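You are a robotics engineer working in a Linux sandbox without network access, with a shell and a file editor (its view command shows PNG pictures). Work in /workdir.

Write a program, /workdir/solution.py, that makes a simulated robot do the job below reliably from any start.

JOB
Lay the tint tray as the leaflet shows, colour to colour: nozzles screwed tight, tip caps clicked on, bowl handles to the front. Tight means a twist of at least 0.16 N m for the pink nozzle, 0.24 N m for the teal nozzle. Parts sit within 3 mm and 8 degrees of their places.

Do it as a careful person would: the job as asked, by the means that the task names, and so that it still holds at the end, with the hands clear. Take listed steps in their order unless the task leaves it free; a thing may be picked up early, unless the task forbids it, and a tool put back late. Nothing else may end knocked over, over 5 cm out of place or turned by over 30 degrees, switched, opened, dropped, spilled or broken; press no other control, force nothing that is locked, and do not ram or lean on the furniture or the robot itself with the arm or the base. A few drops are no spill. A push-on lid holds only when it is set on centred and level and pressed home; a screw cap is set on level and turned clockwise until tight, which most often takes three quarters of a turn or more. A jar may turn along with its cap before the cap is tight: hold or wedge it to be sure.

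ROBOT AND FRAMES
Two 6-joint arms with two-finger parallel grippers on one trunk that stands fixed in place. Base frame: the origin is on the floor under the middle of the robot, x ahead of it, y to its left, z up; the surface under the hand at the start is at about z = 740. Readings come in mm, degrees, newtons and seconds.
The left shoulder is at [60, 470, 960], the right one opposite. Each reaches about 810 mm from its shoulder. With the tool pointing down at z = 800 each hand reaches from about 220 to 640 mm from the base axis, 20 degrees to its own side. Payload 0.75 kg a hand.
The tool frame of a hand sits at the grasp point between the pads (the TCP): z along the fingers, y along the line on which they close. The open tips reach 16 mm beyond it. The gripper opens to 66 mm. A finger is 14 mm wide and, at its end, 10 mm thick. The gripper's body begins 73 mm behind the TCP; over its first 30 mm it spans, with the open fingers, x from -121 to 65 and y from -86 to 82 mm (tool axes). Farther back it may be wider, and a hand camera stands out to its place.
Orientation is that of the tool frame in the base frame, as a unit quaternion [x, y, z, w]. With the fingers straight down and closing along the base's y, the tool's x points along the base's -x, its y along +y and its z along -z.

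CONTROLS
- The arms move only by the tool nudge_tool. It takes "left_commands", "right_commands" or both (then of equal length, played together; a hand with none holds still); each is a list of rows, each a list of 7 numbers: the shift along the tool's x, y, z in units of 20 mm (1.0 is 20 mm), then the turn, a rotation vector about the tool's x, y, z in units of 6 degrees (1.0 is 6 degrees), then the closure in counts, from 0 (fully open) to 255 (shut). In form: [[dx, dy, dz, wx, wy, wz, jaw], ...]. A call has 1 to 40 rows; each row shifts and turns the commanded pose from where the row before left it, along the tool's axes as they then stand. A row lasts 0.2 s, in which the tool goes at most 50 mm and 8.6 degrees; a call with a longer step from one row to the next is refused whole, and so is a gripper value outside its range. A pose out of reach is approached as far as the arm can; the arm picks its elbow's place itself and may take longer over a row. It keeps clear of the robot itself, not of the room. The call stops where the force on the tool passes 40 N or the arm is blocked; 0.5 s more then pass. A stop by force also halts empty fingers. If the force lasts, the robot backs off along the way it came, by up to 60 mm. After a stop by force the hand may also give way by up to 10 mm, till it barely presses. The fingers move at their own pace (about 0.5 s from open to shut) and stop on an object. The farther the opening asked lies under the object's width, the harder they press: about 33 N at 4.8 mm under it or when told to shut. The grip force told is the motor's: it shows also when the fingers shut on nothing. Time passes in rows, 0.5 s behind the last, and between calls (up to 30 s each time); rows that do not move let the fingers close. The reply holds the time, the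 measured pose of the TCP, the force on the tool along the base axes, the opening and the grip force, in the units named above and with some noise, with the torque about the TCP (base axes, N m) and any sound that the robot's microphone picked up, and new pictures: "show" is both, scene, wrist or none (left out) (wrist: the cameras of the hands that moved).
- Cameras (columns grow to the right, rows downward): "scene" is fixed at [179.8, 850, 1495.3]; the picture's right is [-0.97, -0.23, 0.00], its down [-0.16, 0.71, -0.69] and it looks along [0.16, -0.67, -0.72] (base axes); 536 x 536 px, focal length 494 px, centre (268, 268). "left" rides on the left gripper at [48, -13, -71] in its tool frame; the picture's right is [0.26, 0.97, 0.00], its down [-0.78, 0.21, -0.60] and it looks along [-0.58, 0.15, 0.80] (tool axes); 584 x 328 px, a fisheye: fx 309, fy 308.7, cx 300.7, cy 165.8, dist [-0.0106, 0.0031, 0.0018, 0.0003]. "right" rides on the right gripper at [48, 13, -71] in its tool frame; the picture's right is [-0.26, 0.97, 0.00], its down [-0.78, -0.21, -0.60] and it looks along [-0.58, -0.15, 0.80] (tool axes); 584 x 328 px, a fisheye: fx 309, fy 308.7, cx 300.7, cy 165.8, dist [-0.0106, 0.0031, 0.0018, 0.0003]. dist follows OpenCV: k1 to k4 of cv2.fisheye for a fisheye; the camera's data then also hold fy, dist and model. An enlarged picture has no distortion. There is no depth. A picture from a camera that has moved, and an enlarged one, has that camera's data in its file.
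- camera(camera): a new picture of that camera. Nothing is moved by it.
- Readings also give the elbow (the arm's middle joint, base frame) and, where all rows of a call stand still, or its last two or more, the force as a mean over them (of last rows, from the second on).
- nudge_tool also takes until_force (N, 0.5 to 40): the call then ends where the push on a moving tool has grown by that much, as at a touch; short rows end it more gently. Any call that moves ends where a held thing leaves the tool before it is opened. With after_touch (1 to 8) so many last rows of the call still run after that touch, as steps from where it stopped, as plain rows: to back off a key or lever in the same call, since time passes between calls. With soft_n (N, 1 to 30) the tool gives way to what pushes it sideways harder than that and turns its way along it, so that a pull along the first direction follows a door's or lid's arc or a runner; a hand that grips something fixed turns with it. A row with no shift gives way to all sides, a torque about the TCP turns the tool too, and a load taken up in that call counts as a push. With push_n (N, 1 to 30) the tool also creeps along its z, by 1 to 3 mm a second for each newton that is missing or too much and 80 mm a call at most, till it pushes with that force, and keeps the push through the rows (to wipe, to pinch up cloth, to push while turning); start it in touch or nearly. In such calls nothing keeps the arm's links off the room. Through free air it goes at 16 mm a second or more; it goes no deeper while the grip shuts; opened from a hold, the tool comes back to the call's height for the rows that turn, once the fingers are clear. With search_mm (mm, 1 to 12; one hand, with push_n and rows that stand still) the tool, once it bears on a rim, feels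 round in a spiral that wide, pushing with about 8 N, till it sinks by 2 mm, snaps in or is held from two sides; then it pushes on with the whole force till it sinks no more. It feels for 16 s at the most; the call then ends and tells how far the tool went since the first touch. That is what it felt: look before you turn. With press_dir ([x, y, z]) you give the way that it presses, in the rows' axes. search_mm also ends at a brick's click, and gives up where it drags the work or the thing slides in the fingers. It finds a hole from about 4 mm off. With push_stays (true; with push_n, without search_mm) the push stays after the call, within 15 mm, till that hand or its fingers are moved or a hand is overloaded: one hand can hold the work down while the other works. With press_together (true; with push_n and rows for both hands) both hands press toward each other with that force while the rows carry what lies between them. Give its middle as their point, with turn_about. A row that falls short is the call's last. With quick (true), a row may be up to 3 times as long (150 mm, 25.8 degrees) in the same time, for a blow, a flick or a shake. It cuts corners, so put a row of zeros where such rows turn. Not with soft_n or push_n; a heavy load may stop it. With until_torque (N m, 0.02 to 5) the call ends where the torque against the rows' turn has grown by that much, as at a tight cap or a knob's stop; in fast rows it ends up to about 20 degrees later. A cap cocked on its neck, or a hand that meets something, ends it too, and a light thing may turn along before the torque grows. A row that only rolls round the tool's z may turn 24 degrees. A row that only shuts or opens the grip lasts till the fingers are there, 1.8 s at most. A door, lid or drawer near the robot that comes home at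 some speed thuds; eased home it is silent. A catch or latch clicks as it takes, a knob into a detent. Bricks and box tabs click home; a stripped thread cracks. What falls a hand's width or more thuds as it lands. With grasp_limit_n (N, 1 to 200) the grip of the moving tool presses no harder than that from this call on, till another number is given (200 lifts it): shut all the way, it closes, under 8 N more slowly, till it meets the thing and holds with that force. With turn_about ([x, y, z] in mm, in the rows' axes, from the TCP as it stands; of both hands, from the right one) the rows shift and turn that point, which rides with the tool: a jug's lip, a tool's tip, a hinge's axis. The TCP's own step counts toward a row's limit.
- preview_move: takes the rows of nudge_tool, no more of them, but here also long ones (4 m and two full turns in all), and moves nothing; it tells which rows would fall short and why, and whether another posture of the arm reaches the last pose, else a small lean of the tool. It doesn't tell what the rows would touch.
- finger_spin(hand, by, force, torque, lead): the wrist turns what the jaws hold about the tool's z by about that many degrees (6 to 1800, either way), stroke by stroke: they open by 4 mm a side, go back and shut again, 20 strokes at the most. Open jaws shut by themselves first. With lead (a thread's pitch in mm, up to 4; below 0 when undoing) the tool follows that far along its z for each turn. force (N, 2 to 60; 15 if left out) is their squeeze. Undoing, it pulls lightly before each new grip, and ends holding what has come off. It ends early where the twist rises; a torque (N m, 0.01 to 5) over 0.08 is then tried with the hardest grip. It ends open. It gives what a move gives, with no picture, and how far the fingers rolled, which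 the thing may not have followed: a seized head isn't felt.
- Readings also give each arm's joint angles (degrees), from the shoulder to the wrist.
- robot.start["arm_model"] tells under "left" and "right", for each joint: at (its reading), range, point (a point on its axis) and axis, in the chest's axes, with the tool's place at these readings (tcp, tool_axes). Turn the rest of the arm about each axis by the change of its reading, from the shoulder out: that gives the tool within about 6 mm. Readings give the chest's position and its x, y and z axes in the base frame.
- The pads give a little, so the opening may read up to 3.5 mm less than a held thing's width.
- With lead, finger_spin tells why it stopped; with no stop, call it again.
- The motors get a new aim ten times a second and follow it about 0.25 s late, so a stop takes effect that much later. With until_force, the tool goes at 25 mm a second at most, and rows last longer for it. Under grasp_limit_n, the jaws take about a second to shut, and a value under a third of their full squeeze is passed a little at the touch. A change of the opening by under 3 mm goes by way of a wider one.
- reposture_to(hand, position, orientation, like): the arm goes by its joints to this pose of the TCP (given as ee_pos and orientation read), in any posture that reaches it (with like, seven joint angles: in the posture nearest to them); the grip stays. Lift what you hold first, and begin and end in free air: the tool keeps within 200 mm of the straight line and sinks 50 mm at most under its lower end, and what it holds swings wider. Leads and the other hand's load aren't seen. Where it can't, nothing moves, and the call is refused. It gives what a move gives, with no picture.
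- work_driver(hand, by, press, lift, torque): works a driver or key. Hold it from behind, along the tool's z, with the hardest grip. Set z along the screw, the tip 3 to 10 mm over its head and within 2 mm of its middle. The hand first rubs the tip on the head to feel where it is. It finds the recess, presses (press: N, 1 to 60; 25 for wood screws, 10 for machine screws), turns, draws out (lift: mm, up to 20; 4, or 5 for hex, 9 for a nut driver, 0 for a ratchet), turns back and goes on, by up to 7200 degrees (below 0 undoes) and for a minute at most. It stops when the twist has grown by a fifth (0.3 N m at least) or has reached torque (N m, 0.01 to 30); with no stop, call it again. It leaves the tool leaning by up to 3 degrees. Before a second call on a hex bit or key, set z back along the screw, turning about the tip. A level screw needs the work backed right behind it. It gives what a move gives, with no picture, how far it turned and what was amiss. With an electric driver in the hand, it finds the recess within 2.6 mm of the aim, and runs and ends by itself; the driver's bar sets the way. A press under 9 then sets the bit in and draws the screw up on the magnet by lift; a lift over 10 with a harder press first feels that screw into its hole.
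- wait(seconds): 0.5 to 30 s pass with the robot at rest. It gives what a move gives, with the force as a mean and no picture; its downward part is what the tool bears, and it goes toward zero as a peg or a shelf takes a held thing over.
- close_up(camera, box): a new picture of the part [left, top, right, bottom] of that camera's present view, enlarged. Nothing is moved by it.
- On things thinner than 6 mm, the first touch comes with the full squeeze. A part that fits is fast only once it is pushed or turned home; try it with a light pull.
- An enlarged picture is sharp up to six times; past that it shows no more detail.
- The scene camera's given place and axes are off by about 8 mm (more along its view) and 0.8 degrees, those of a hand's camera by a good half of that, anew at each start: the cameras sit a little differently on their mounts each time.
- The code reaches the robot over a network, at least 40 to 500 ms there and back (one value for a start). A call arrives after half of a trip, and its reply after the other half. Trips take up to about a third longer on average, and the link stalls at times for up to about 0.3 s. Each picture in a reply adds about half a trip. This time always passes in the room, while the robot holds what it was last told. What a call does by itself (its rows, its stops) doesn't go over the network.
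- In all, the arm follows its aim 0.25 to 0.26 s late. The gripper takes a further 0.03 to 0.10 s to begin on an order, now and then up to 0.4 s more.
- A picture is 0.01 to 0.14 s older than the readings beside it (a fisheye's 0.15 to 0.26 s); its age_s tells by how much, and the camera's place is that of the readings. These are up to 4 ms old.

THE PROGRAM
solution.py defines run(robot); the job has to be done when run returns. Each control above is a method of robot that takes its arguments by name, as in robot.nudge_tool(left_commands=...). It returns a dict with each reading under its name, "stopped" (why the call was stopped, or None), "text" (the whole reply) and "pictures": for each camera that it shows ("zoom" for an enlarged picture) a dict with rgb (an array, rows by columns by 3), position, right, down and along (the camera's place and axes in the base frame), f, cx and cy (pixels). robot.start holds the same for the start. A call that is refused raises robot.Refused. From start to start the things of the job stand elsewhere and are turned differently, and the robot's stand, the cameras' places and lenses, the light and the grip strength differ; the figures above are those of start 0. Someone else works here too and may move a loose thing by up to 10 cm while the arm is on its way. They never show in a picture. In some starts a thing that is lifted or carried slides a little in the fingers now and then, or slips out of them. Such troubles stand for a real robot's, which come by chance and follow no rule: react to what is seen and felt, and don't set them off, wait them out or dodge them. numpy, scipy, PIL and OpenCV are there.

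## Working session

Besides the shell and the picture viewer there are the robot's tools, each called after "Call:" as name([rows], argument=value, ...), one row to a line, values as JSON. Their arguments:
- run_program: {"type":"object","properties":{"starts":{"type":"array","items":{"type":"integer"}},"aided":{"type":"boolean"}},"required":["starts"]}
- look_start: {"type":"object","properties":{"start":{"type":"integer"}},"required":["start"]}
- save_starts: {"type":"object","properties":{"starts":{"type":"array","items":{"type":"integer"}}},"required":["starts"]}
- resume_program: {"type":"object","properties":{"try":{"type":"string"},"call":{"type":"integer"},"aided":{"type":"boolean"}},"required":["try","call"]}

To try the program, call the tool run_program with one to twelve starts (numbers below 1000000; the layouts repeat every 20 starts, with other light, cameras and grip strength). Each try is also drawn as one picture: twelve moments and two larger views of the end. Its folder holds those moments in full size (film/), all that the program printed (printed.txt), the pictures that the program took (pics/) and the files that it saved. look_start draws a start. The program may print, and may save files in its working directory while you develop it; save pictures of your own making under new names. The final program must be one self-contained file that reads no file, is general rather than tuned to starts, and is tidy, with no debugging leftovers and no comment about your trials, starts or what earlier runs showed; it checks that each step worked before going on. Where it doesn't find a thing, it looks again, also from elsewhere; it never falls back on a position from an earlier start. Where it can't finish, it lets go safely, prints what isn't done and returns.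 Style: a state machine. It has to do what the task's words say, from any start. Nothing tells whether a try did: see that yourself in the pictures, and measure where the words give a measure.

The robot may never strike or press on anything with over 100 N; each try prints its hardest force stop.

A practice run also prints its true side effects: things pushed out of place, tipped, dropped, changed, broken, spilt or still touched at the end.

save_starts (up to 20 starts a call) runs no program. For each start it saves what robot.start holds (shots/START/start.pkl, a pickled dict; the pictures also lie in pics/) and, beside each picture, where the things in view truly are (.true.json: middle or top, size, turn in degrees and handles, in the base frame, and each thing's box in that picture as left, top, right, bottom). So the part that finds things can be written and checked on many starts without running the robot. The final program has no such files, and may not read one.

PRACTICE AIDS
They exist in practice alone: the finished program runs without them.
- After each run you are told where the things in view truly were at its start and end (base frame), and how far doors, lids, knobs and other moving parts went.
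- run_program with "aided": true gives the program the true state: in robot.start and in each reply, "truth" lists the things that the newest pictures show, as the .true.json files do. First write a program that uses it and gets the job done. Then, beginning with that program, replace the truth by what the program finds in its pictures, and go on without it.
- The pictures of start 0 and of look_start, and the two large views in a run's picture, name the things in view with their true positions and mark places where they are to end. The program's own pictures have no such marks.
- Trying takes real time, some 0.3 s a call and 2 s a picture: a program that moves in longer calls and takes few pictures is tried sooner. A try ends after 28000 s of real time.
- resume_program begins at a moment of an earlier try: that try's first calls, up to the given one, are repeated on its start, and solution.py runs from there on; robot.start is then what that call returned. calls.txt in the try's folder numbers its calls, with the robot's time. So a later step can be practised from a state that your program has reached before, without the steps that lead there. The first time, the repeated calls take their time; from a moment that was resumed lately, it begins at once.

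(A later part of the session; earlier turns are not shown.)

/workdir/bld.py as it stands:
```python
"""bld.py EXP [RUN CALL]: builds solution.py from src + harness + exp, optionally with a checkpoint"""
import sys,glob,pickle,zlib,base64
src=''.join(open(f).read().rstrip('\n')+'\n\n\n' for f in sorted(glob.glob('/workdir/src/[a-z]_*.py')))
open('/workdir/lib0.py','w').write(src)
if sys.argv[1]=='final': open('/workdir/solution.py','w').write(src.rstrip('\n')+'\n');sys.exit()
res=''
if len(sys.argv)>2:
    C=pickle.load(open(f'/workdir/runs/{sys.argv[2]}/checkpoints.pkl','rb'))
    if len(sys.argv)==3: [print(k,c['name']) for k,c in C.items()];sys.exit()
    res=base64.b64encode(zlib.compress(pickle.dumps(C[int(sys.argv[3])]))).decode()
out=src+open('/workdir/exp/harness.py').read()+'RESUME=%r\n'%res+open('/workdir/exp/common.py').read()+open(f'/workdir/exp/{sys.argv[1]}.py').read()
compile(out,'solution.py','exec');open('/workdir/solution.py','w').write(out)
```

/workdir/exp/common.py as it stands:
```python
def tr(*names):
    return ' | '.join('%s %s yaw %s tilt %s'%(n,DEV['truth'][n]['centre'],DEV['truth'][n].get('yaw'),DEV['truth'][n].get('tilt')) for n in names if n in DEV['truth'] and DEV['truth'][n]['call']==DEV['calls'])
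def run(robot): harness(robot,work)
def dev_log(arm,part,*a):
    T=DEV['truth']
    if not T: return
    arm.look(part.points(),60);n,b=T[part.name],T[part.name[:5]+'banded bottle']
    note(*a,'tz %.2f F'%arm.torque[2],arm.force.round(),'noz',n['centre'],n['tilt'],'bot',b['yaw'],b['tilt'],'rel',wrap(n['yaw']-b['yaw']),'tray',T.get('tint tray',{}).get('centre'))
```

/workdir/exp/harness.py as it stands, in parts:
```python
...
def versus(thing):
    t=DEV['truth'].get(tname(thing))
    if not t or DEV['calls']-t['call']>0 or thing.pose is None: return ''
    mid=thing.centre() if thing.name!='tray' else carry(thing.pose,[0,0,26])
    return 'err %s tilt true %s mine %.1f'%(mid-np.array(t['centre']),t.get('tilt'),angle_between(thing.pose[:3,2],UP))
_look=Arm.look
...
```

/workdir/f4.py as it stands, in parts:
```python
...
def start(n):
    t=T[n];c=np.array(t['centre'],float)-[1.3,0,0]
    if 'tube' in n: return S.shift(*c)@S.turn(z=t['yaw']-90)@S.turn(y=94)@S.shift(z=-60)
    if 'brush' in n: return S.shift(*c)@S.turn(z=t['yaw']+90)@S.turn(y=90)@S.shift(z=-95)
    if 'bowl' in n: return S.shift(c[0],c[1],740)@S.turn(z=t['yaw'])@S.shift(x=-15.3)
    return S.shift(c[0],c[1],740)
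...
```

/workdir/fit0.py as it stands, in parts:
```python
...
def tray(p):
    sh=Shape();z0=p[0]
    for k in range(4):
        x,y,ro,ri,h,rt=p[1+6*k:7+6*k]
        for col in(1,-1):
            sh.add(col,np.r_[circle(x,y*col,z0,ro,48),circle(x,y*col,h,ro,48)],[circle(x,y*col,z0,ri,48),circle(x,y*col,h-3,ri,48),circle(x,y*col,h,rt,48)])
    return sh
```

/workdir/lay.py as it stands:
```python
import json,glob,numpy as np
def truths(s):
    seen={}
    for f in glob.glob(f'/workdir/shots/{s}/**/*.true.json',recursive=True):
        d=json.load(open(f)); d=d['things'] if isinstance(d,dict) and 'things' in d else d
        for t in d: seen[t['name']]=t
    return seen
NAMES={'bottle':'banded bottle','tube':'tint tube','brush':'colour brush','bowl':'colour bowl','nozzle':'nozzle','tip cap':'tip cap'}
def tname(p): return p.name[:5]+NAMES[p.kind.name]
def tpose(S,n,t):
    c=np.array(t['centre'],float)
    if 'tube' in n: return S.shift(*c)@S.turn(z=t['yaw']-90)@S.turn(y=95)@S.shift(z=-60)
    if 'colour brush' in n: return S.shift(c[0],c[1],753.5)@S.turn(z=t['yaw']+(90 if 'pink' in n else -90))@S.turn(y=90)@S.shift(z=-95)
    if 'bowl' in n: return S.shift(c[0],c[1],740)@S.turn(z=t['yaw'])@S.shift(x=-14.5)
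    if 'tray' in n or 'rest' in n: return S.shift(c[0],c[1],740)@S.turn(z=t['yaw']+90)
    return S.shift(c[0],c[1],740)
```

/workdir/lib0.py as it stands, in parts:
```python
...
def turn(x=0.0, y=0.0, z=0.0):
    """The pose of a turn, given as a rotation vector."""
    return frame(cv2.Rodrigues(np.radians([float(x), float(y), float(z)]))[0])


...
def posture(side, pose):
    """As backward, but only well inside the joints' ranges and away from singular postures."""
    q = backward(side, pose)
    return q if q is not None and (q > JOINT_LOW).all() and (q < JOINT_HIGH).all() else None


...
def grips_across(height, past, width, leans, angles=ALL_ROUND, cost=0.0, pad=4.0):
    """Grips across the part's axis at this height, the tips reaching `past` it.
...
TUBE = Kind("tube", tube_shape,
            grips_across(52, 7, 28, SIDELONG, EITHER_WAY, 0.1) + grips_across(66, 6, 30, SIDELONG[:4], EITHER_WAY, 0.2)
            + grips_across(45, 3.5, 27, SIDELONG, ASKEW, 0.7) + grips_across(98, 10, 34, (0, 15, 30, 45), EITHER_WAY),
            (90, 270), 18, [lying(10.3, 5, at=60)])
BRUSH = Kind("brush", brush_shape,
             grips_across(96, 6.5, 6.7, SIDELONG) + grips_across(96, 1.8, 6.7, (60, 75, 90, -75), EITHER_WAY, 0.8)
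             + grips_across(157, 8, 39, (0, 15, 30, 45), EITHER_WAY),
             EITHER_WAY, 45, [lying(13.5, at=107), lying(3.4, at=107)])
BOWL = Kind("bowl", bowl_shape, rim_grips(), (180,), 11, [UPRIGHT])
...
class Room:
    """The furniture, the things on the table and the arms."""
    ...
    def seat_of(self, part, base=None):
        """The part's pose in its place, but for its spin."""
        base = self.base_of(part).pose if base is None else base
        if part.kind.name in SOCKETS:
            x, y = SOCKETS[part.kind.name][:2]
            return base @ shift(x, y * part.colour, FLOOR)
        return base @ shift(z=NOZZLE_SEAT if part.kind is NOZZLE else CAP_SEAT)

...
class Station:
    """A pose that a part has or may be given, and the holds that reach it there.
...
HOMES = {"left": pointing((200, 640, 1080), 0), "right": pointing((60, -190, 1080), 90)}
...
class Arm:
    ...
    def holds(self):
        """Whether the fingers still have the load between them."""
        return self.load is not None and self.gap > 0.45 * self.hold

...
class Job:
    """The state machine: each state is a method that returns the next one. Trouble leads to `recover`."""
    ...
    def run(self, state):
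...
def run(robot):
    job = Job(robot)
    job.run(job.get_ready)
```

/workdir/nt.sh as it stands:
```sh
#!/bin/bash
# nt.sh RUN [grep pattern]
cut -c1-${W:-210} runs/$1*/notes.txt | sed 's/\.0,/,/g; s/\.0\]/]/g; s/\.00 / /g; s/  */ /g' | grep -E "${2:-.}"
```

Call:
resume_program(try="030_start4", call=378, aided=true)

```text
start 4: the program ran to its end; ended at 665 s after 2 calls; force stops 0; side effects: none; picture: runs/031_start4/film.png
truly, at the start (base frame, mm): tint tray middle [325.0, 210.0, 766.0], turned -90.0 degrees; pink colour bowl middle [509.0, 491.0, 766.0], turned -21.0 degrees; pink banded bottle middle [582.0, -71.0, 797.0], turned -148.0 degrees; pink tint tube middle [242.0, -83.0, 750.0], turned -3.0 degrees; pink colour brush middle [507.0, 257.0, 753.0], turned 176.0 degrees; teal colour bowl middle [322.0, 515.0, 766.0], turned -88.0 degrees; teal banded bottle middle [631.0, 69.0, 797.0], turned -119.0 degrees; teal tint tube middle [327.0, -42.0, 750.0], turned -5.0 degrees; teal colour brush middle [558.0, 223.0, 753.0], turned 176.0 degrees; pink nozzle middle [499.0, 67.0, 765.0], turned -85.0 degrees; pink tip cap middle [438.0, 20.0, 749.0], turned -93.0 degrees; teal nozzle middle [423.0, -35.0, 765.0], turned -58.0 degrees; teal tip cap middle [475.0, -23.0, 749.0], turned -105.0 degrees; brush rest middle [533.0, 240.0, 745.0], turned -95.0 degrees; tint tray leaflet middle [723.0, 409.0, 873.0], turned -86.0 degrees
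truly, at the end (base frame, mm): tint tray middle [328.0, 210.0, 766.0], turned -90.0 degrees; pink colour bowl middle [509.0, 491.0, 766.0], turned -21.0 degrees; pink banded bottle middle [390.0, 245.0, 804.0], turned -32.0 degrees; pink tint tube middle [242.0, -83.0, 750.0], turned -3.0 degrees; pink colour brush middle [507.0, 257.0, 753.0], turned 176.0 degrees; teal colour bowl middle [322.0, 515.0, 766.0], turned -88.0 degrees; teal banded bottle middle [390.0, 173.0, 804.0], turned -53.0 degrees; teal tint tube middle [327.0, -42.0, 750.0], turned -5.0 degrees; teal colour brush middle [558.0, 223.0, 753.0], turned 176.0 degrees; pink nozzle middle [390.0, 245.0, 872.0], turned -113.0 degrees; pink tip cap middle [438.0, 20.0, 749.0], turned -93.0 degrees; teal nozzle middle [317.0, 206.0, 758.0], turned 49.0 degrees; teal tip cap middle [475.0, -23.0, 749.0], turned -105.0 degrees; brush rest middle [533.0, 240.0, 745.0], turned -95.0 degrees; tint tray leaflet middle [723.0, 409.0, 873.0], turned -86.0 degrees
truly, parts that move: pink mailer right inner wall turns from 90 (shut) to 0 (open) degrees: -0 at the start, -0 to -0 on the way, -0 at the end; pink mailer right wall top turns from 90 (shut) to 0 (open) degrees: -0 at the start, -0 to -0 on the way, -0 at the end
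the teal nozzle is not where it was
```

```bash
cd /workdir && cat > exp/z2.py <<'E'
LEAFLET=(BOWL,TUBE,BRUSH)[::-1]
LEAFLET=(TUBE,BRUSH,BOWL)
def work(robot,c):
    job=Job(robot);job.run(job.get_ready)
E
cat > exp/z3.py <<'E'
def work(robot,c):
    global LEAFLET
    x=robot.start['truth'][0]['centre'] if 0 else DEV['truth']['tint tray']['centre']
    LEAFLET={325:(TUBE,BRUSH,BOWL),353:(BRUSH,BOWL,TUBE)}.get(int(x[0]),(BOWL,BRUSH,TUBE))
    job=Job(robot);job.run(job.get_ready)
E
python bld.py z3
```

```text
(no output)
```

Call:
run_program(starts=[4,2,11], aided=true)

```text
start 4: the program ran to its end; ended at 228 s after 102 calls; force stops 0; side effects: none; picture: runs/032_start4/film.png
truly, at the start (base frame, mm): tint tray middle [325.0, 210.0, 766.0], turned -90.0 degrees; pink colour bowl middle [509.0, 491.0, 766.0], turned -21.0 degrees; pink banded bottle middle [582.0, -71.0, 797.0], turned -148.0 degrees; pink tint tube middle [242.0, -83.0, 750.0], turned -3.0 degrees; pink colour brush middle [507.0, 257.0, 753.0], turned 176.0 degrees; teal colour bowl middle [322.0, 515.0, 766.0], turned -88.0 degrees; teal banded bottle middle [631.0, 69.0, 797.0], turned -119.0 degrees; teal tint tube middle [327.0, -42.0, 750.0], turned -5.0 degrees; teal colour brush middle [558.0, 223.0, 753.0], turned 176.0 degrees; pink nozzle middle [499.0, 67.0, 765.0], turned -85.0 degrees; pink tip cap middle [438.0, 20.0, 749.0], turned -93.0 degrees; teal nozzle middle [423.0, -35.0, 765.0], turned -58.0 degrees; teal tip cap middle [475.0, -23.0, 749.0], turned -105.0 degrees; brush rest middle [533.0, 240.0, 745.0], turned -95.0 degrees; tint tray leaflet middle [723.0, 409.0, 873.0], turned -86.0 degrees
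truly, at the end (base frame, mm): tint tray middle [325.0, 210.0, 766.0], turned -90.0 degrees; pink colour bowl middle [509.0, 491.0, 766.0], turned -21.0 degrees; pink banded bottle middle [582.0, -71.0, 797.0], turned -148.0 degrees; pink tint tube middle [242.0, -83.0, 750.0], turned -3.0 degrees; pink colour brush middle [507.0, 257.0, 753.0], turned 176.0 degrees; teal colour bowl middle [322.0, 515.0, 766.0], turned -88.0 degrees; teal banded bottle middle [631.0, 69.0, 797.0], turned -119.0 degrees; teal tint tube middle [352.0, -65.0, 750.0], turned -135.0 degrees; teal colour brush middle [558.0, 223.0, 753.0], turned 176.0 degrees; pink nozzle middle [499.0, 67.0, 765.0], turned -85.0 degrees; pink tip cap middle [438.0, 20.0, 749.0], turned -93.0 degrees; teal nozzle middle [423.0, -35.0, 765.0], turned -58.0 degrees; teal tip cap middle [475.0, -23.0, 749.0], turned -105.0 degrees; shampoo bottle flip lid middle [400.0, -329.0, 700.0], turned to -0.0 degrees (shut 0.0, open 150.0); shampoo bottle middle [400.0, -329.0, 597.0], turned -100.0 degrees; brush rest middle [533.0, 240.0, 745.0], turned -95.0 degrees
truly, parts that move: pink mailer right inner wall turns from 90 (shut) to 0 (open) degrees: -0 at the start, -0 to -0 on the way, -0 at the end; pink mailer right wall top turns from 90 (shut) to 0 (open) degrees: -0 at the start, -0 to -0 on the way, -0 at the end; shampoo bottle flip lid turns from 0 (shut) to 150 (open) degrees: -0 at the start, -0 to -0 on the way, -0 at the end
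the teal tube did not stay where it was put

start 2: the program ran to its end; ended at 321 s after 166 calls; force stops 0; side effects: none; picture: runs/032_start2/film.png
truly, at the start (base frame, mm): tint tray middle [353.0, 56.0, 766.0], turned -88.0 degrees; pink colour bowl middle [538.0, 395.0, 766.0], turned -15.0 degrees; pink banded bottle middle [594.0, -240.0, 797.0], turned 135.0 degrees; pink tint tube middle [287.0, -200.0, 750.0], turned 15.0 degrees; pink colour brush middle [543.0, 132.0, 753.0], turned 170.0 degrees; teal colour bowl middle [350.0, 356.0, 766.0], turned 30.0 degrees; teal banded bottle middle [543.0, -64.0, 797.0], turned 90.0 degrees; teal tint tube middle [373.0, -198.0, 750.0], turned 3.0 degrees; teal colour brush middle [590.0, 93.0, 753.0], turned 170.0 degrees; pink nozzle middle [569.0, -128.0, 765.0], turned -122.0 degrees; pink tip cap middle [464.0, -188.0, 749.0], turned 100.0 degrees; teal nozzle middle [503.0, -142.0, 765.0], turned 171.0 degrees; teal tip cap middle [528.0, -192.0, 749.0], turned -59.0 degrees; brush rest middle [567.0, 112.0, 745.0], turned -100.0 degrees
truly, at the end (base frame, mm): tint tray middle [353.0, 56.0, 766.0], turned -88.0 degrees; pink colour bowl middle [486.0, 403.0, 766.0], turned -16.0 degrees; pink banded bottle middle [594.0, -240.0, 797.0], turned 135.0 degrees; pink tint tube middle [287.0, -200.0, 750.0], turned 15.0 degrees; pink colour brush middle [405.0, 197.0, 842.0], turned 0.0 degrees; teal colour bowl middle [350.0, 356.0, 766.0], turned 30.0 degrees; teal banded bottle middle [543.0, -64.0, 797.0], turned 90.0 degrees; teal tint tube middle [373.0, -198.0, 750.0], turned 3.0 degrees; teal colour brush middle [591.0, 93.0, 753.0], turned 170.0 degrees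; pink nozzle middle [569.0, -128.0, 765.0], turned -122.0 degrees; pink tip cap middle [464.0, -188.0, 749.0], turned 100.0 degrees; teal nozzle middle [503.0, -142.0, 765.0], turned 171.0 degrees; teal tip cap middle [528.0, -192.0, 749.0], turned -59.0 degrees; purple mask carton middle [430.0, 540.0, 749.0], turned -2.0 degrees; pink mailer right inner wall middle [385.0, 634.0, 741.0], turned to -0.0 degrees (shut 90.0, open 0.0); pink mailer right wall top middle [385.0, 667.0, 741.0], turned to -0.0 degrees (shut 90.0, open 0.0)
truly, parts that move: pink mailer right front ear turns from 90 (shut) to 0 (open) degrees: -0 at the start, -0 to -0 on the way, -0 at the end; pink mailer right inner wall turns from 90 (shut) to 0 (open) degrees: -0 at the start, -0 to -0 on the way, -0 at the end; pink mailer right wall top turns from 90 (shut) to 0 (open) degrees: -0 at the start, -0 to -0 on the way, -0 at the end
the pink bowl is not where it was

start 11: the program ran to its end; ended at 797 s after 470 calls; force stops 0; side effects: none; picture: runs/032_start11/film.png
truly, at the start (base frame, mm): tint tray middle [377.0, 160.0, 766.0], turned -90.0 degrees; pink colour bowl middle [580.0, 395.0, 766.0], turned 22.0 degrees; pink banded bottle middle [682.0, -93.0, 797.0], turned 85.0 degrees; pink tint tube middle [277.0, -128.0, 750.0], turned -4.0 degrees; pink colour brush middle [567.0, 184.0, 753.0], turned -177.0 degrees; teal colour bowl middle [358.0, 447.0, 766.0], turned 38.0 degrees; teal banded bottle middle [528.0, -9.0, 797.0], turned -106.0 degrees; teal tint tube middle [361.0, -107.0, 750.0], turned -10.0 degrees; teal colour brush middle [623.0, 157.0, 753.0], turned -177.0 degrees; pink nozzle middle [549.0, -72.0, 765.0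], turned 160.0 degrees; pink tip cap middle [427.0, -46.0, 749.0], turned 172.0 degrees; teal nozzle middle [554.0, -124.0, 765.0], turned -88.0 degrees; teal tip cap middle [445.0, -113.0, 749.0], turned -91.0 degrees; brush rest middle [595.0, 171.0, 745.0], turned -87.0 degrees; tint tray leaflet middle [815.0, 229.0, 873.0], turned -90.0 degrees
truly, at the end (base frame, mm): tint tray middle [377.0, 160.0, 766.0], turned -90.0 degrees; pink colour bowl middle [325.0, 240.0, 773.0], turned 176.0 degrees; pink banded bottle middle [682.0, -93.0, 797.0], turned 85.0 degrees; pink tint tube middle [277.0, -128.0, 750.0], turned -4.0 degrees; pink colour brush middle [438.0, 298.0, 842.0], turned 0.0 degrees; teal colour bowl middle [326.0, 79.0, 773.0], turned -180.0 degrees; teal banded bottle middle [528.0, -9.0, 797.0], turned -106.0 degrees; teal tint tube middle [444.0, 68.0, 807.0], turned -1.0 degrees; teal colour brush middle [436.0, 19.0, 842.0], turned 177.0 degrees; pink nozzle middle [549.0, -72.0, 765.0], turned 160.0 degrees; pink tip cap middle [427.0, -46.0, 749.0], turned 172.0 degrees; teal nozzle middle [554.0, -124.0, 765.0], turned -88.0 degrees; teal tip cap middle [445.0, -113.0, 749.0], turned -91.0 degrees; pink mailer right front ear middle [305.0, 812.0, 741.0], turned to -0.0 degrees (shut 90.0, open 0.0); pink mailer right inner wall middle [385.0, 734.0, 741.0], turned to -0.0 degrees (shut 90.0, open 0.0); purple mask carton middle [430.0, 640.0, 749.0], turned -2.0 degrees
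truly, parts that move: pink mailer right inner wall turns from 90 (shut) to 0 (open) degrees: -0 at the start, -0 to -0 on the way, -0 at the end; pink mailer right front ear turns from 90 (shut) to 0 (open) degrees: -0 at the start, -0 to -0 on the way, -0 at the end; pink mailer right wall top turns from 90 (shut) to 0 (open) degrees: -0 at the start, -0 to -0 on the way, -0 at the end
```

```bash
cd /workdir && export OMP_NUM_THREADS=1 OPENBLAS_NUM_THREADS=1; W=170 ./nt.sh 032_start11 | sed -n '/STATE plan/,$p' | grep -v "STATE\|fit tray OK\|CHECK\|pushed" | cut -d']' -f1- | sed 's/ [0-9]*s\]/]/; s/doubt [0-9.]* //; s/tilt true/t/'; for r in 4 2; do W=170 ./nt.sh 032_start$r | sed -n '/STATE plan/,$p' | grep -v "STATE\|fit tray OK\|CHECK\|pushed" | sed 's/ [0-9]*s\]/]/; s/doubt [0-9.]* //; s/tilt true/t/' | tail -22; done
```

```text
[61] PLAN pink bowl [('left', 5, 120, 2.2)]
[63] fit pink bowl OK n [66] sup 1 moved [0.97 0.19 1.34] 0.9deg err [2.53 0.56 1.84] t 0 mine 0.4
[67] fit pink bowl OK n [69] sup 1 moved [ 0.24 -0.07 0.35] 0.3deg err [2.77 0.48 2.2 ] t 0 mine 0.5
[73] miss [-0.07 0.21 -0.02] 9
[74] gap 2.10
[80] fit pink bowl OK n [75] sup 0.96 moved [-0.45 3.67 2.59] 7.8deg err [1.68 0.84 1.43] t 4 mine 4.1
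[83] fit pink bowl OK n [49] sup 0.75 moved [ 0.06 -0.04 0.01] 0.0deg err [ 2.51 -1.85 -0.79] t 0 mine 0.2
[86] miss [-0.53 -0.12 0.97] 7
[87] fit pink bowl OK n [51] sup 0.89 moved [ 0. -0.03 0.01] 0.0deg err [ 2.37 -2.36 0.13] t 0 mine 0.2
[91] miss [-0.04 -0.42 0.69] 3
[96] HOP 0 0 height -0.87
[103] fit pink bowl OK n [71] sup 1 moved [ 0.1 -1.47 -0.48] 1.5deg err [ 1.95 -2.84 0.29] t 0 mine 0.2
[103] PLAN teal bowl [('left', 5, 270, 2.2)]
[105] fit teal bowl OK n [68] sup 1 moved [-0.2 0.33 0.57] 0.2deg err [ 1.17 -1.3 0.97] t 0 mine 0.3
[109] fit teal bowl OK n [60] sup 0.83 moved [-0.1 -0.05 0.09] 0.9deg err [ 1.07 -1.35 1.07] t 0 mine 0.3
[112] miss [-0.26 0.51 0.48] 12
[113] gap 3.00
[118] fit teal bowl OK n [40] sup 0.54 moved [0.52 0.01 0.85] 1.2deg err [1.03 0.06 0.13] t 2 mine 1.4
[121] fit teal bowl OK n [37] sup 0.84 moved [-0.03 1.14 0.43] 0.7deg err [ 2.73 -1.65 -0.93] t 2 mine 0.7
[123] miss [ 0.35 0.42 -1.02] 5
[124] fit teal bowl OK n [43] sup 0.93 moved [0.19 0.15 0.17] 0.4deg err [ 3.74 -1.02 -0.62] t 1 mine 0.2
[126] miss [ 0.1 0.06 -0.41] 1
[132] HOP 0 0 height 0.62
[140] fit teal bowl OK n [59] sup 1 moved [ 0.12 -0.81 0.53] 0.5deg err [ 3.36 -1.82 -0.32] t 0 mine 0.1
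[140] PLAN pink brush [('left', 8, 195, 3.5), ('left', 17, 180, 1.5)]
[142] fit pink brush OK n [133] sup 1 moved [-0.18 1.55 -0.31] 0.8deg err [ 3.26 -0.86 0.58] t 90 mine 90.2
[146] fit pink brush OK n [132] sup 0.97 moved [-0. -0.35 0.65] 0.6deg err [ 3.26 -1.21 1.23] t 90 mine 89.9
[148] miss [-0.38 -0.16 0.19] 13
[149] gap 5.60
[154] fit pink brush OK n [119] sup 0.98 moved [-0.3 -0.08 -0.06] 0.5deg err [ 3.11 -1.85 0.55] t 91 mine 90.6
[156] fit pink brush OK n [102] sup 1 moved [ 0.02 0.05 -0.15] 0.1deg err [ 2.18 -1.85 2.13] t 1 mine 0.7
[158] miss [ 0.2 -0.22 -0.02] 5
[159] fit pink brush OK n [106] sup 0.98 moved [ 0.03 0.01 -0.04] 0.1deg err [ 2.07 -1.72 2.24] t 1 mine 1.1
[166] miss [0.34 0.07 0.43] 6
[179] HOP 0 0 height 2.10
[187] fit pink brush OK n [98] sup 1 moved [ 0.7 -3.22 0.89] 2.2deg err [ 2.04 -2.1 2.33] t 2 mine 1.7
[187] PLAN pink brush [('left', 17, 0, 1.5)]
[190] fit pink brush OK n [73] sup 0.91 moved [-1.49 -0.78 -2. ] 3.3deg err [ 0.55 -2.87 0.33] t 2 mine 1.3
[194] fit pink brush OK n [76] sup 0.96 moved [-0.21 -0.45 -0.43] 0.2deg err [ 0.34 -3.32 -0.11] t 2 mine 1.5
[195] miss [ 0.52 0.17 -0.24] 19
[196] gap 39.10
[202] fit pink brush OK n [74] sup 0.97 moved [ 0.56 -0.12 0.09] 0.5deg err [ 0.3 -3.48 0.63] t 2 mine 1.0
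[204] fit pink brush OK n [136] sup 0.88 moved [-2.39 -0.55 2.38] 2.2deg err [ 1.13 -2.58 2.48] t 2 mine 2.3
[208] miss [-0.57 -0.02 0.83] 8
[209] fit pink brush OK n [140] sup 0.92 moved [ 0.05 0.01 -0.02] 0.0deg err [ 1.53 -2.39 2.45] t 0 mine 0.7
[219] miss [0.27 0.13 0.46] 9
[233] HOP 0 0 height 1.22
[240] fit pink brush OK n [78] sup 0.84 moved [ 0.68 -0.18 0.75] 1.0deg err [ 2.14 -1.87 2.31] t 1 mine 0.9
[240] PLAN teal brush [('left', 0, 345, 3.6)]
[242] fit teal brush OK n [152] sup 1 moved [-0.02 1.21 -1.44] 1.9deg err [ 3.44 1.59 -1.2 ] t 90 mine 88.1
[248] fit teal brush OK n [149] sup 0.87 moved [ 0.17 0.19 -0.62] 0.3deg err [ 3.61 1.78 -1.82] t 90 mine 87.8
[262] miss [-3.44 -1.99 -6.81] 34
[263] gap 8.90
[268] fit teal brush OK n [90] sup 0.80 moved [ 0.21 -0.22 -0.06] 1.7deg err [ 3.38 1.76 -0.62] t 89 mine 88.2
[271] fit teal brush OK n [38] sup 0.46 moved [ 0.03 -0.09 -0.11] 0.4deg err [ 4.47 -2.07 1.41] t 1 mine 0.4
[272] fit tray weak n [0] sup 0 moved [0. 0. 0.] 0.0deg err [ 3.77 -2.06 0.9 ] t 0 mine 0.2
[272] fit tray weak n [0] sup 0 moved [0. 0. 0.] 0.0deg err [ 3.77 -2.06 0.9 ] t 0 mine 0.2
[274] miss [ 0.2 -0. 0.84] 6
[275] fit teal brush OK n [69] sup 0.67 moved [-3.06 0.64 -4.89] 7.9deg err [ 1.51 -1.25 -3.36] t 1 mine 4.5
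[276] fit tray weak n [0] sup 0 moved [0. 0. 0.] 0.0deg err [ 3.77 -2.06 0.9 ] t 0 mine 0.2
[276] fit tray weak n [0] sup 0 moved [0. 0. 0.] 0.0deg err [ 3.77 -2.06 0.9 ] t 0 mine 0.2
[281] miss [-0.35 0.15 0.17] 5
[293] HOP 0 0 height 40.62
[296] fit teal brush OK n [93] sup 0.94 moved [ 2.03 -0.22 3.25] 5.0deg err [ 2.95 -1.58 -0.77] t 6 mine 4.2
[297] fit tray weak n [0] sup 0 moved [-0. 0. 0.] 0.0deg err [ 2.49 -1.96 -0.19] t 0 mine 0.3
[307] miss [1.44 0.03 1.17] 20
[321] HOP 1 0 height 0.29
[329] fit teal brush OK n [134] sup 0.89 moved [-1.3 -0.85 1.7 ] 2.1deg err [ 3.64 -0.98 0.91] t 1 mine 0.6
[329] NOWAY pink tube
[329] PLAN teal tube [('right', 20, 15, 4.6), ('left', 13, 0, 5.4), ('left', 31, 180, 1.8)]
[332] fit teal tube OK n [108] sup 0.86 moved [-1.7 1.01 -0.35] 2.2deg err [ 1.25 -0.79 -0.46] t 94 mine 94.5
[337] fit teal tube OK n [95] sup 0.89 moved [0.3 0.2 0.75] 0.4deg err [ 1.55 -0.58 0.29] t 94 mine 94.9
[343] miss [ 0.29 0.07 -0.11] 26
[344] gap 27.00
[348] fit teal tube OK n [64] sup 0.62 moved [-0.93 0.97 -0.47] 0.3deg err [ 1.97 -0.83 0.14] t 94 mine 94.4
[351] fit teal tube OK n [98] sup 0.74 moved [ 0.2 -0.01 -0.07] 0.3deg err [ 3.32 -0.77 -0.58] t 95 mine 95.0
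[352] fit tray weak n [0] sup 0 moved [0. 0. 0.] 0.0deg err [ 2.19 -0.75 -0.58] t 0 mine 0.2
[354] miss [-0.47 -1.04 -0.5 ] 5
[355] fit teal tube OK n [96] sup 0.79 moved [ 0.03 -0.02 0.09] 0.1deg err [ 2.69 -0.85 -0.41] t 94 mine 94.8
[356] fit tray weak n [0] sup 0 moved [ 0. -0. 0.] 0.0deg err [ 1.98 -0.51 -0.72] t 0 mine 0.2
[358] miss [-0.12 -0.38 0.02] 2
[360] HOP 0 0 height -0.00
[367] fit teal tube OK n [123] sup 1 moved [-0.24 -2.22 0.23] 9.5deg err [ 3.26 -0.78 0.18] t 94 mine 94.6
[367] PLAN teal tube [('left', 17, 15, 5.6)]
[370] text: left hand out of reach, approached as far as the arm can: row 29 (row 29: the arm would meet the robot's body; short by 4.0 mm and 0.0 degrees)
[371] fit teal tube OK n [140] sup 1 moved [ 1.07 -0.22 -1.87] 1.4deg err [ 4.33 -1. -1.69] t 94 mine 94.0
[379] fit teal tube OK n [131] sup 1 moved [-0.04 -0.3 -0.16] 0.6deg err [ 4.29 -1.3 -1.85] t 94 mine 93.8
[398] miss [ 1.29 -1.15 -2.07] 29
[399] gap 27.70
[407] fit teal tube OK n [120] sup 0.94 moved [ 2.85 -0.32 1.06] 1.2deg err [ 4.33 -0.73 -1.08] t 95 mine 95.4
[410] fit teal tube OK n [49] sup 0.45 moved [ 0.05 -0. 0.04] 0.1deg err [ 3.53 -0.97 -0.37] t 1 mine 0.2
[423] miss [ 1.92 -1.59 0.63] 19
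[424] fit teal tube OK n [33] sup 0.47 moved [ 0.07 0. -0.01] 0.1deg err [ 3.48 -0.96 -0.98] t 2 mine 1.9
[434] miss [ 3.11 -2.13 0.94] 9
[445] HOP 0 0 height 15.94
[448] fit teal tube OK n [28] sup 0.42 moved [-0.19 0.08 0.21] 0.5deg err [ 2.55 -0.6 -0.51] t 1 mine 0.3
[451] miss [ 0.17 -0.24 -0.57] 11
[461] HOP 1 0 height -0.46
[469] fit teal tube OK n [60] sup 0.83 moved [-0.54 0.24 -1.3 ] 1.7deg err [ 2.87 -0.78 -0.74] t 0 mine 0.1
[470] END cpu 87
[60] NOWAY pink tube
[60] PLAN teal tube [('left', 26, 195, 5.5), ('left', 14, 0, 4.0)]
[62] fit teal tube OK n [78] sup 1 moved [-0.87 0.09 0.45] 5.5deg err [-0.54 -0.94 1.15] t 94 mine 94.4
[66] fit teal tube OK n [91] sup 0.98 moved [-0.26 -0.07 -0.38] 2.8deg err [-0.8 -1.02 0.77] t 94 mine 94.6
[69] miss [ 0.34 -0.34 0.7 ] 6
[70] gap 25.80
[74] fit teal tube OK n [80] sup 0.79 moved [0.44 0.06 0.15] 0.2deg err [ 0.15 -1.27 1.09] t 94 mine 94.7
[76] fit teal tube OK n [72] sup 0.92 moved [ 0.18 0.05 -0.09] 0.2deg err [ 0.09 -4.47 0.85] t 93 mine 94.6
[77] fit tray weak n [0] sup 0 moved [0. 0. 0.] 0.0deg err [ 1.94 -1.55 0. ] t 0 mine 0.0
[77] fit tray weak n [0] sup 0 moved [0. 0. 0.] 0.0deg err [ 1.94 -1.55 0. ] t 0 mine 0.0
[82] miss [-0.39 -0.07 0.68] 8
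[83] fit teal tube OK n [79] sup 0.92 moved [ 0.03 -0.03 0. ] 0.1deg err [ 0.33 -4.45 0.31] t 94 mine 95.1
[84] fit tray weak n [0] sup 0 moved [0. 0. 0.] 0.0deg err [ 1.94 -1.55 0. ] t 0 mine 0.0
[84] fit tray weak n [0] sup 0 moved [0. 0. 0.] 0.0deg err [ 1.94 -1.55 0. ] t 0 mine 0.0
[92] miss [ 0.34 0.32 -0.7 ] 8
[94] HOP 0 0 height 2.46
[101] fit tray weak n [0] sup 0 moved [0. 0. 0.] 0.0deg err [ 1.94 -1.55 0. ] t 0 mine 0.0
[102] fit teal tube DENIED n [3] sup 0.05 moved [-0.6 0.33 -0.46] 0.3deg err [-2.01 3.28 0.3 ] t 94 mine 95.0
[102] TROUBLE the teal tube did not stay where it was put
[102] END cpu 45
[84] fit pink brush OK n [47] sup 0.78 moved [ 0.1 -0.04 0.02] 0.2deg err [ 0.9 3.05 -1.11] t 1 mine 1.1
[85] fit tray weak n [0] sup 0 moved [0. 0. 0.] 0.0deg err [ 1.19 1.91 -1.02] t 0 mine 0.2
[86] miss [-0.4 -0.09 -0.7 ] 1
[100] HOP 0 0 height 0.87
[107] fit pink brush OK n [130] sup 0.99 moved [0.95 3.76 0.38] 15.3deg err [ 1.38 3.97 -1.11] t 2 mine 1.4
[107] PLAN pink brush [('left', 17, 0, 1.5)]
[109] fit pink brush OK n [69] sup 0.86 moved [ 0.24 -2.93 -0.48] 2.2deg err [ 1.62 1.04 -1.6 ] t 2 mine 3.3
[113] fit pink brush OK n [79] sup 0.98 moved [-0.61 0.34 -0.33] 0.3deg err [ 1.01 1.38 -1.93] t 2 mine 3.6
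[115] miss [-0.11 0.11 0.12] 20
[116] gap 38.80
[123] fit pink brush OK n [89] sup 0.91 moved [ 0.54 -0.32 0.33] 0.4deg err [ 1.51 0.33 -0.69] t 2 mine 3.6
[125] fit pink brush OK n [144] sup 0.93 moved [-2.29 -0.5 2.15] 2.0deg err [0.88 2.06 1.29] t 1 mine 1.8
[129] miss [-0.25 -0.25 1.02] 9
[130] fit pink brush OK n [137] sup 0.93 moved [ 0.02 -0. -0. ] 0.0deg err [0.94 2. 1.12] t 1 mine 1.1
[142] miss [-0.3 0.05 0.45] 11
[157] HOP 0 0 height 0.71
[164] fit pink brush OK n [82] sup 0.85 moved [ 1.4 -0.64 0.76] 1.2deg err [1.15 2.26 1.11] t 1 mine 1.4
[164] NOWAY teal brush
[164] PLAN pink bowl [('left', 5, 120, 2.2)]
[166] fit pink bowl DENIED n [0] sup 0 moved [0. 0. 0.] 0.0deg err [52.31 -6.05 -0.48] t 0 mine 0.2
[166] TROUBLE the pink bowl is not where it was
[166] END cpu 55
```

View /workdir/runs/032_start11/film.png

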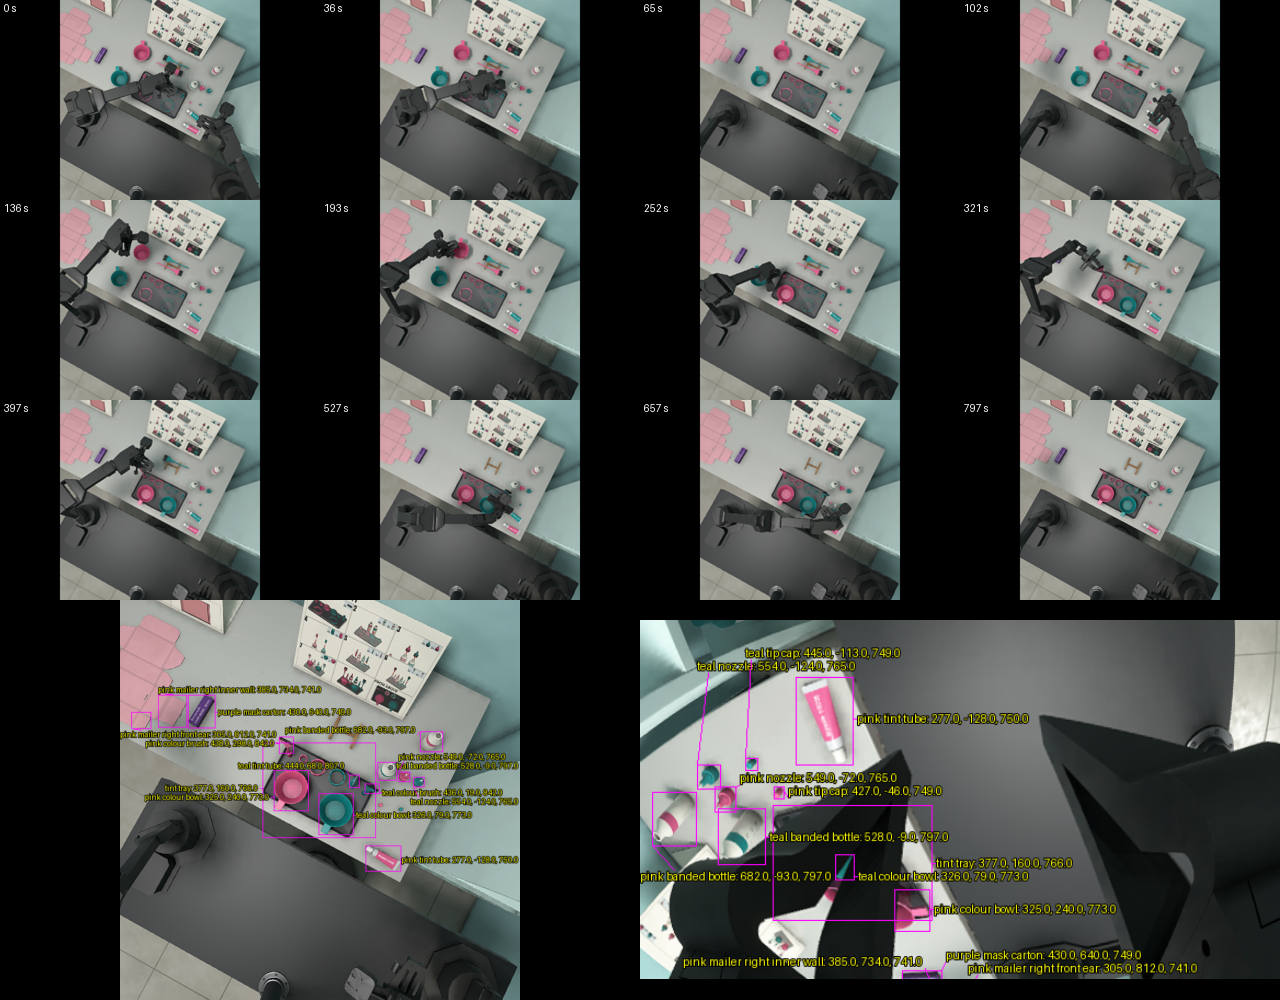

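```bash
cd /workdir && export OMP_NUM_THREADS=1 OPENBLAS_NUM_THREADS=1; cat >> lay.py <<'E'
def corner(T):
    tr=T['tint tray']['centre']
    for n,t in T.items():
        if 'purple' in n: return np.array(t['centre'][:2])-[200.,860.]
    return np.array([180.+50*np.round((tr[0]-322)/50),np.round((tr[1]-5)/50)*50-370])
class A:
    def __init__(s,S,side): s.side=side;s.home=s.q=S.posture(side,S.HOMES[side]);s.load=None
def build(S,st):
    T=truths(st);room=S.Room();room.tray.pose=tpose(S,'tray',T['tint tray']);room.corner=corner(T);room.arms=[A(S,'left'),A(S,'right')]
    if 'brush rest' in T: room.rest.pose=tpose(S,'rest',T['brush rest'])
    for p in room.parts:
        if tname(p) in T: p.pose=tpose(S,tname(p),T[tname(p)])
    return room
E
python - <<'E'
from lay import *
for s in range(20):
    T=truths(s);g=lambda n:'%4d,%4d'%tuple(T[n]['centre'][:2]) if n in T else '    ?    '
    print('%2d'%s,'tray',g('tint tray'),'corner',corner(T).astype(int),any('purple' in n for n in T),'pb',g('pink banded bottle'),'tb',g('teal banded bottle'),'pt',g('pink tint tube'),'tt',g('teal tint tube'),'pbr',g('pink colour brush'),'tbr',g('teal colour brush'),[tname(type('P',(),dict(name=c+' ',kind=type('K',(),dict(name=k)))) ) for c in('pink','teal') for k in NAMES if c+' '+NAMES[k] not in T])
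E
```

```text
 0 tray  331, 198 corner [ 180 -170] False pb  527, -76 tb  557,   1 pt  223, -71 tt  313, -88 pbr  483, 210 tbr  536, 179 []
 1 tray  411, 117 corner [ 280 -270] False pb  676,  -8 tb  662,-155 pt  348,-178 tt  427,-137 pbr  562, 222 tbr  617, 194 []
 2 tray  353,  56 corner [ 230 -320] False pb  594,-240 tb  543, -64 pt  287,-200 tt  373,-198 pbr  543, 132 tbr  590,  93 []
 3 tray  378,  47 corner [ 230 -320] False pb  581,-242 tb  582,-103 pt  283,-224 tt  363,-214 pbr  546,  63 tbr  601,  35 []
 4 tray  325, 210 corner [ 180 -170] False pb  582, -71 tb  631,  69 pt  242, -83 tt  327, -42 pbr  507, 257 tbr  558, 223 []
 5 tray  375,  60 corner [ 230 -320] False pb  555, -80 tb  662,-177 pt  277,-227 tt  371,-201 pbr  531,  91 tbr  587,  64 []
 6 tray  364,  52 corner [ 230 -320] False pb  579,-139 tb  661,-148 pt  304,-238 tt  378,-190 pbr  519,  75 tbr  569,  40 []
 7 tray  472,  57 corner [ 330 -320] False pb  666, -72 tb  655,-227 pt  399,-211 tt  471,-201 pbr  639, 143 tbr  695, 117 []
 8 tray  303, 209 corner [ 180 -170] False pb  478,  56 tb  591,  10 pt  228, -87 tt  303, -59 pbr  464, 246 tbr  514, 209 []
 9 tray  334, 194 corner [ 180 -170] False pb  490,  22 tb  376,-142 pt  232, -50 tt  301, -55 pbr  480, 246 tbr  534, 215 []
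10 tray  330, 193 corner [ 180 -170] False pb  635, -83 tb  611, 127 pt  237, -57 tt  327, -82 pbr  481, 209 tbr  534, 177 []
11 tray  377, 160 corner [ 230 -220] False pb  682, -93 tb  528,  -9 pt  277,-128 tt  361,-107 pbr  567, 184 tbr  623, 157 []
12 tray  399, 110 corner [ 280 -270] False pb  641,-111 tb  670,-206 pt  343,-190 tt  423,-152 pbr  586,  91 tbr  635,  54 []
13 tray  410,  57 corner [ 280 -320] False pb  618, -56 tb  664,-256 pt  346,-188 tt  430,-201 pbr  571, 118 tbr  623,  85 []
14 tray  420,  47 corner [ 280 -320] False pb  613,-236 tb  611,-146 pt  331,-213 tt  410,-242 pbr  577,  85 tbr  634,  61 []
15 tray  331, 149 corner [ 180 -220] False pb  605, -92 tb  635,  75 pt  247,-110 tt  321,-101 pbr  478, 175 tbr  532, 145 []
16 tray  356,  47 corner [ 230 -320] False pb  560, -96 tb  671,-163 pt  290,-205 tt  371,-215 pbr  515,  95 tbr  566,  60 []
17 tray  374, 156 corner [ 230 -220] False pb  560, -10 tb  543,-167 pt  304,-126 tt  375,-142 pbr  548, 176 tbr  604, 151 []
18 tray  375, 145 corner [ 230 -220] False pb  680,-144 tb  533,  -9 pt  298,-176 tt  370,-146 pbr  523, 156 tbr  578, 127 []
19 tray  313, 207 corner [ 180 -170] False pb  510,  65 tb  598,  68 pt  239, -49 tt  324, -80 pbr  489, 287 tbr  542, 254 []
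```

```bash
cd /workdir && export OMP_NUM_THREADS=1 OPENBLAS_NUM_THREADS=1; sed -i 's/    tr=T\[.tint tray.\]\[.centre.\]$/    tr=T["tint tray"]["centre"]\n    if tr[1]==145: return np.array([230.,-270.])/' lay.py; python bld.py z1; cat > p2.py <<'E'
import sys,time,numpy as np,lib0 as S
from lay import *
for st in map(int,sys.argv[1:]):
    room=build(S,st)
    for p in room.parts:
        if p.kind in (S.BOTTLE,S.NOZZLE,S.CAP,S.TUBE): p.pose=room.seat_of(p)@S.turn(z=p.kind.spins[0]);p.seated=True
    for p in room.parts:
        if p.kind is S.BRUSH:
            o=[]
            for h,w,angles in ((20,6.7,S.ALL_ROUND),(45,6.7,S.ALL_ROUND),(96,6.7,S.ALL_ROUND),(120,12,S.ASKEW),(160,39,S.ASKEW)):
                G=S.grips_across(h,6.5,w,S.SIDELONG+(30,45,150,-45,-30,-150),angles)
                s=S.Station(room,p,p.pose,grips=G)
                for a in room.arms:
                    c=[v[0] for k,v in s.holds.items() if k[0] is a]
                    if c: o.append('%d%s:%d/%.1f'%(h,a.side[0],len(c),min(c)))
            print(st,p.name,*o,flush=True)
E
(python p2.py 1 3 5 6 7 12 > /tmp/a &  python p2.py 2 13 14 15 16 17 18 > /tmp/b; wait); cat /tmp/a /tmp/b
```

```text
1 pink brush 20l:19/0.0 45l:18/0.0 96l:6/0.4 120l:4/1.3
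1 teal brush 20l:4/1.3 45l:5/1.2 96l:12/0.5 120l:13/0.6 160l:3/1.1
3 pink brush
3 teal brush 96l:1/2.2 120l:2/1.5
5 pink brush 20l:4/0.4 45l:4/1.0
5 teal brush 96l:6/1.5 120l:2/2.0
6 pink brush 20l:6/0.3 45l:2/0.5
6 teal brush 96l:5/1.3 120l:4/1.2
7 pink brush 20l:8/0.7 45l:5/0.8
7 teal brush
12 pink brush 20l:5/1.1 45l:1/1.9
12 teal brush
2 pink brush 20l:16/0.0 45l:16/0.0 96l:10/0.1 120l:6/0.3
2 teal brush 45l:2/1.9 96l:8/1.0 120l:6/0.9
13 pink brush 20l:9/0.1 45l:4/0.3
13 teal brush 120l:2/1.8
14 pink brush 20l:4/0.4 45l:1/1.4
14 teal brush 120l:2/2.5
15 pink brush 20l:9/0.5 45l:6/1.1 96l:4/0.9 120l:4/1.2
15 teal brush 20l:3/0.4 45l:5/0.1 96l:12/0.0 120l:11/0.1
16 pink brush 20l:8/0.2 45l:5/0.3 96l:1/2.0 120l:1/2.7
16 teal brush 45l:3/1.7 96l:6/1.5 120l:5/1.6
17 pink brush 20l:8/0.4 45l:6/0.9 96l:3/1.2 120l:4/1.2
17 teal brush 20l:2/1.2 45l:4/1.0 96l:9/0.8 120l:9/0.7 160l:3/1.0
18 pink brush 20l:2/0.8
18 teal brush 20l:3/1.4 45l:5/1.3 96l:5/0.8 120l:4/0.4 160l:4/1.0
```

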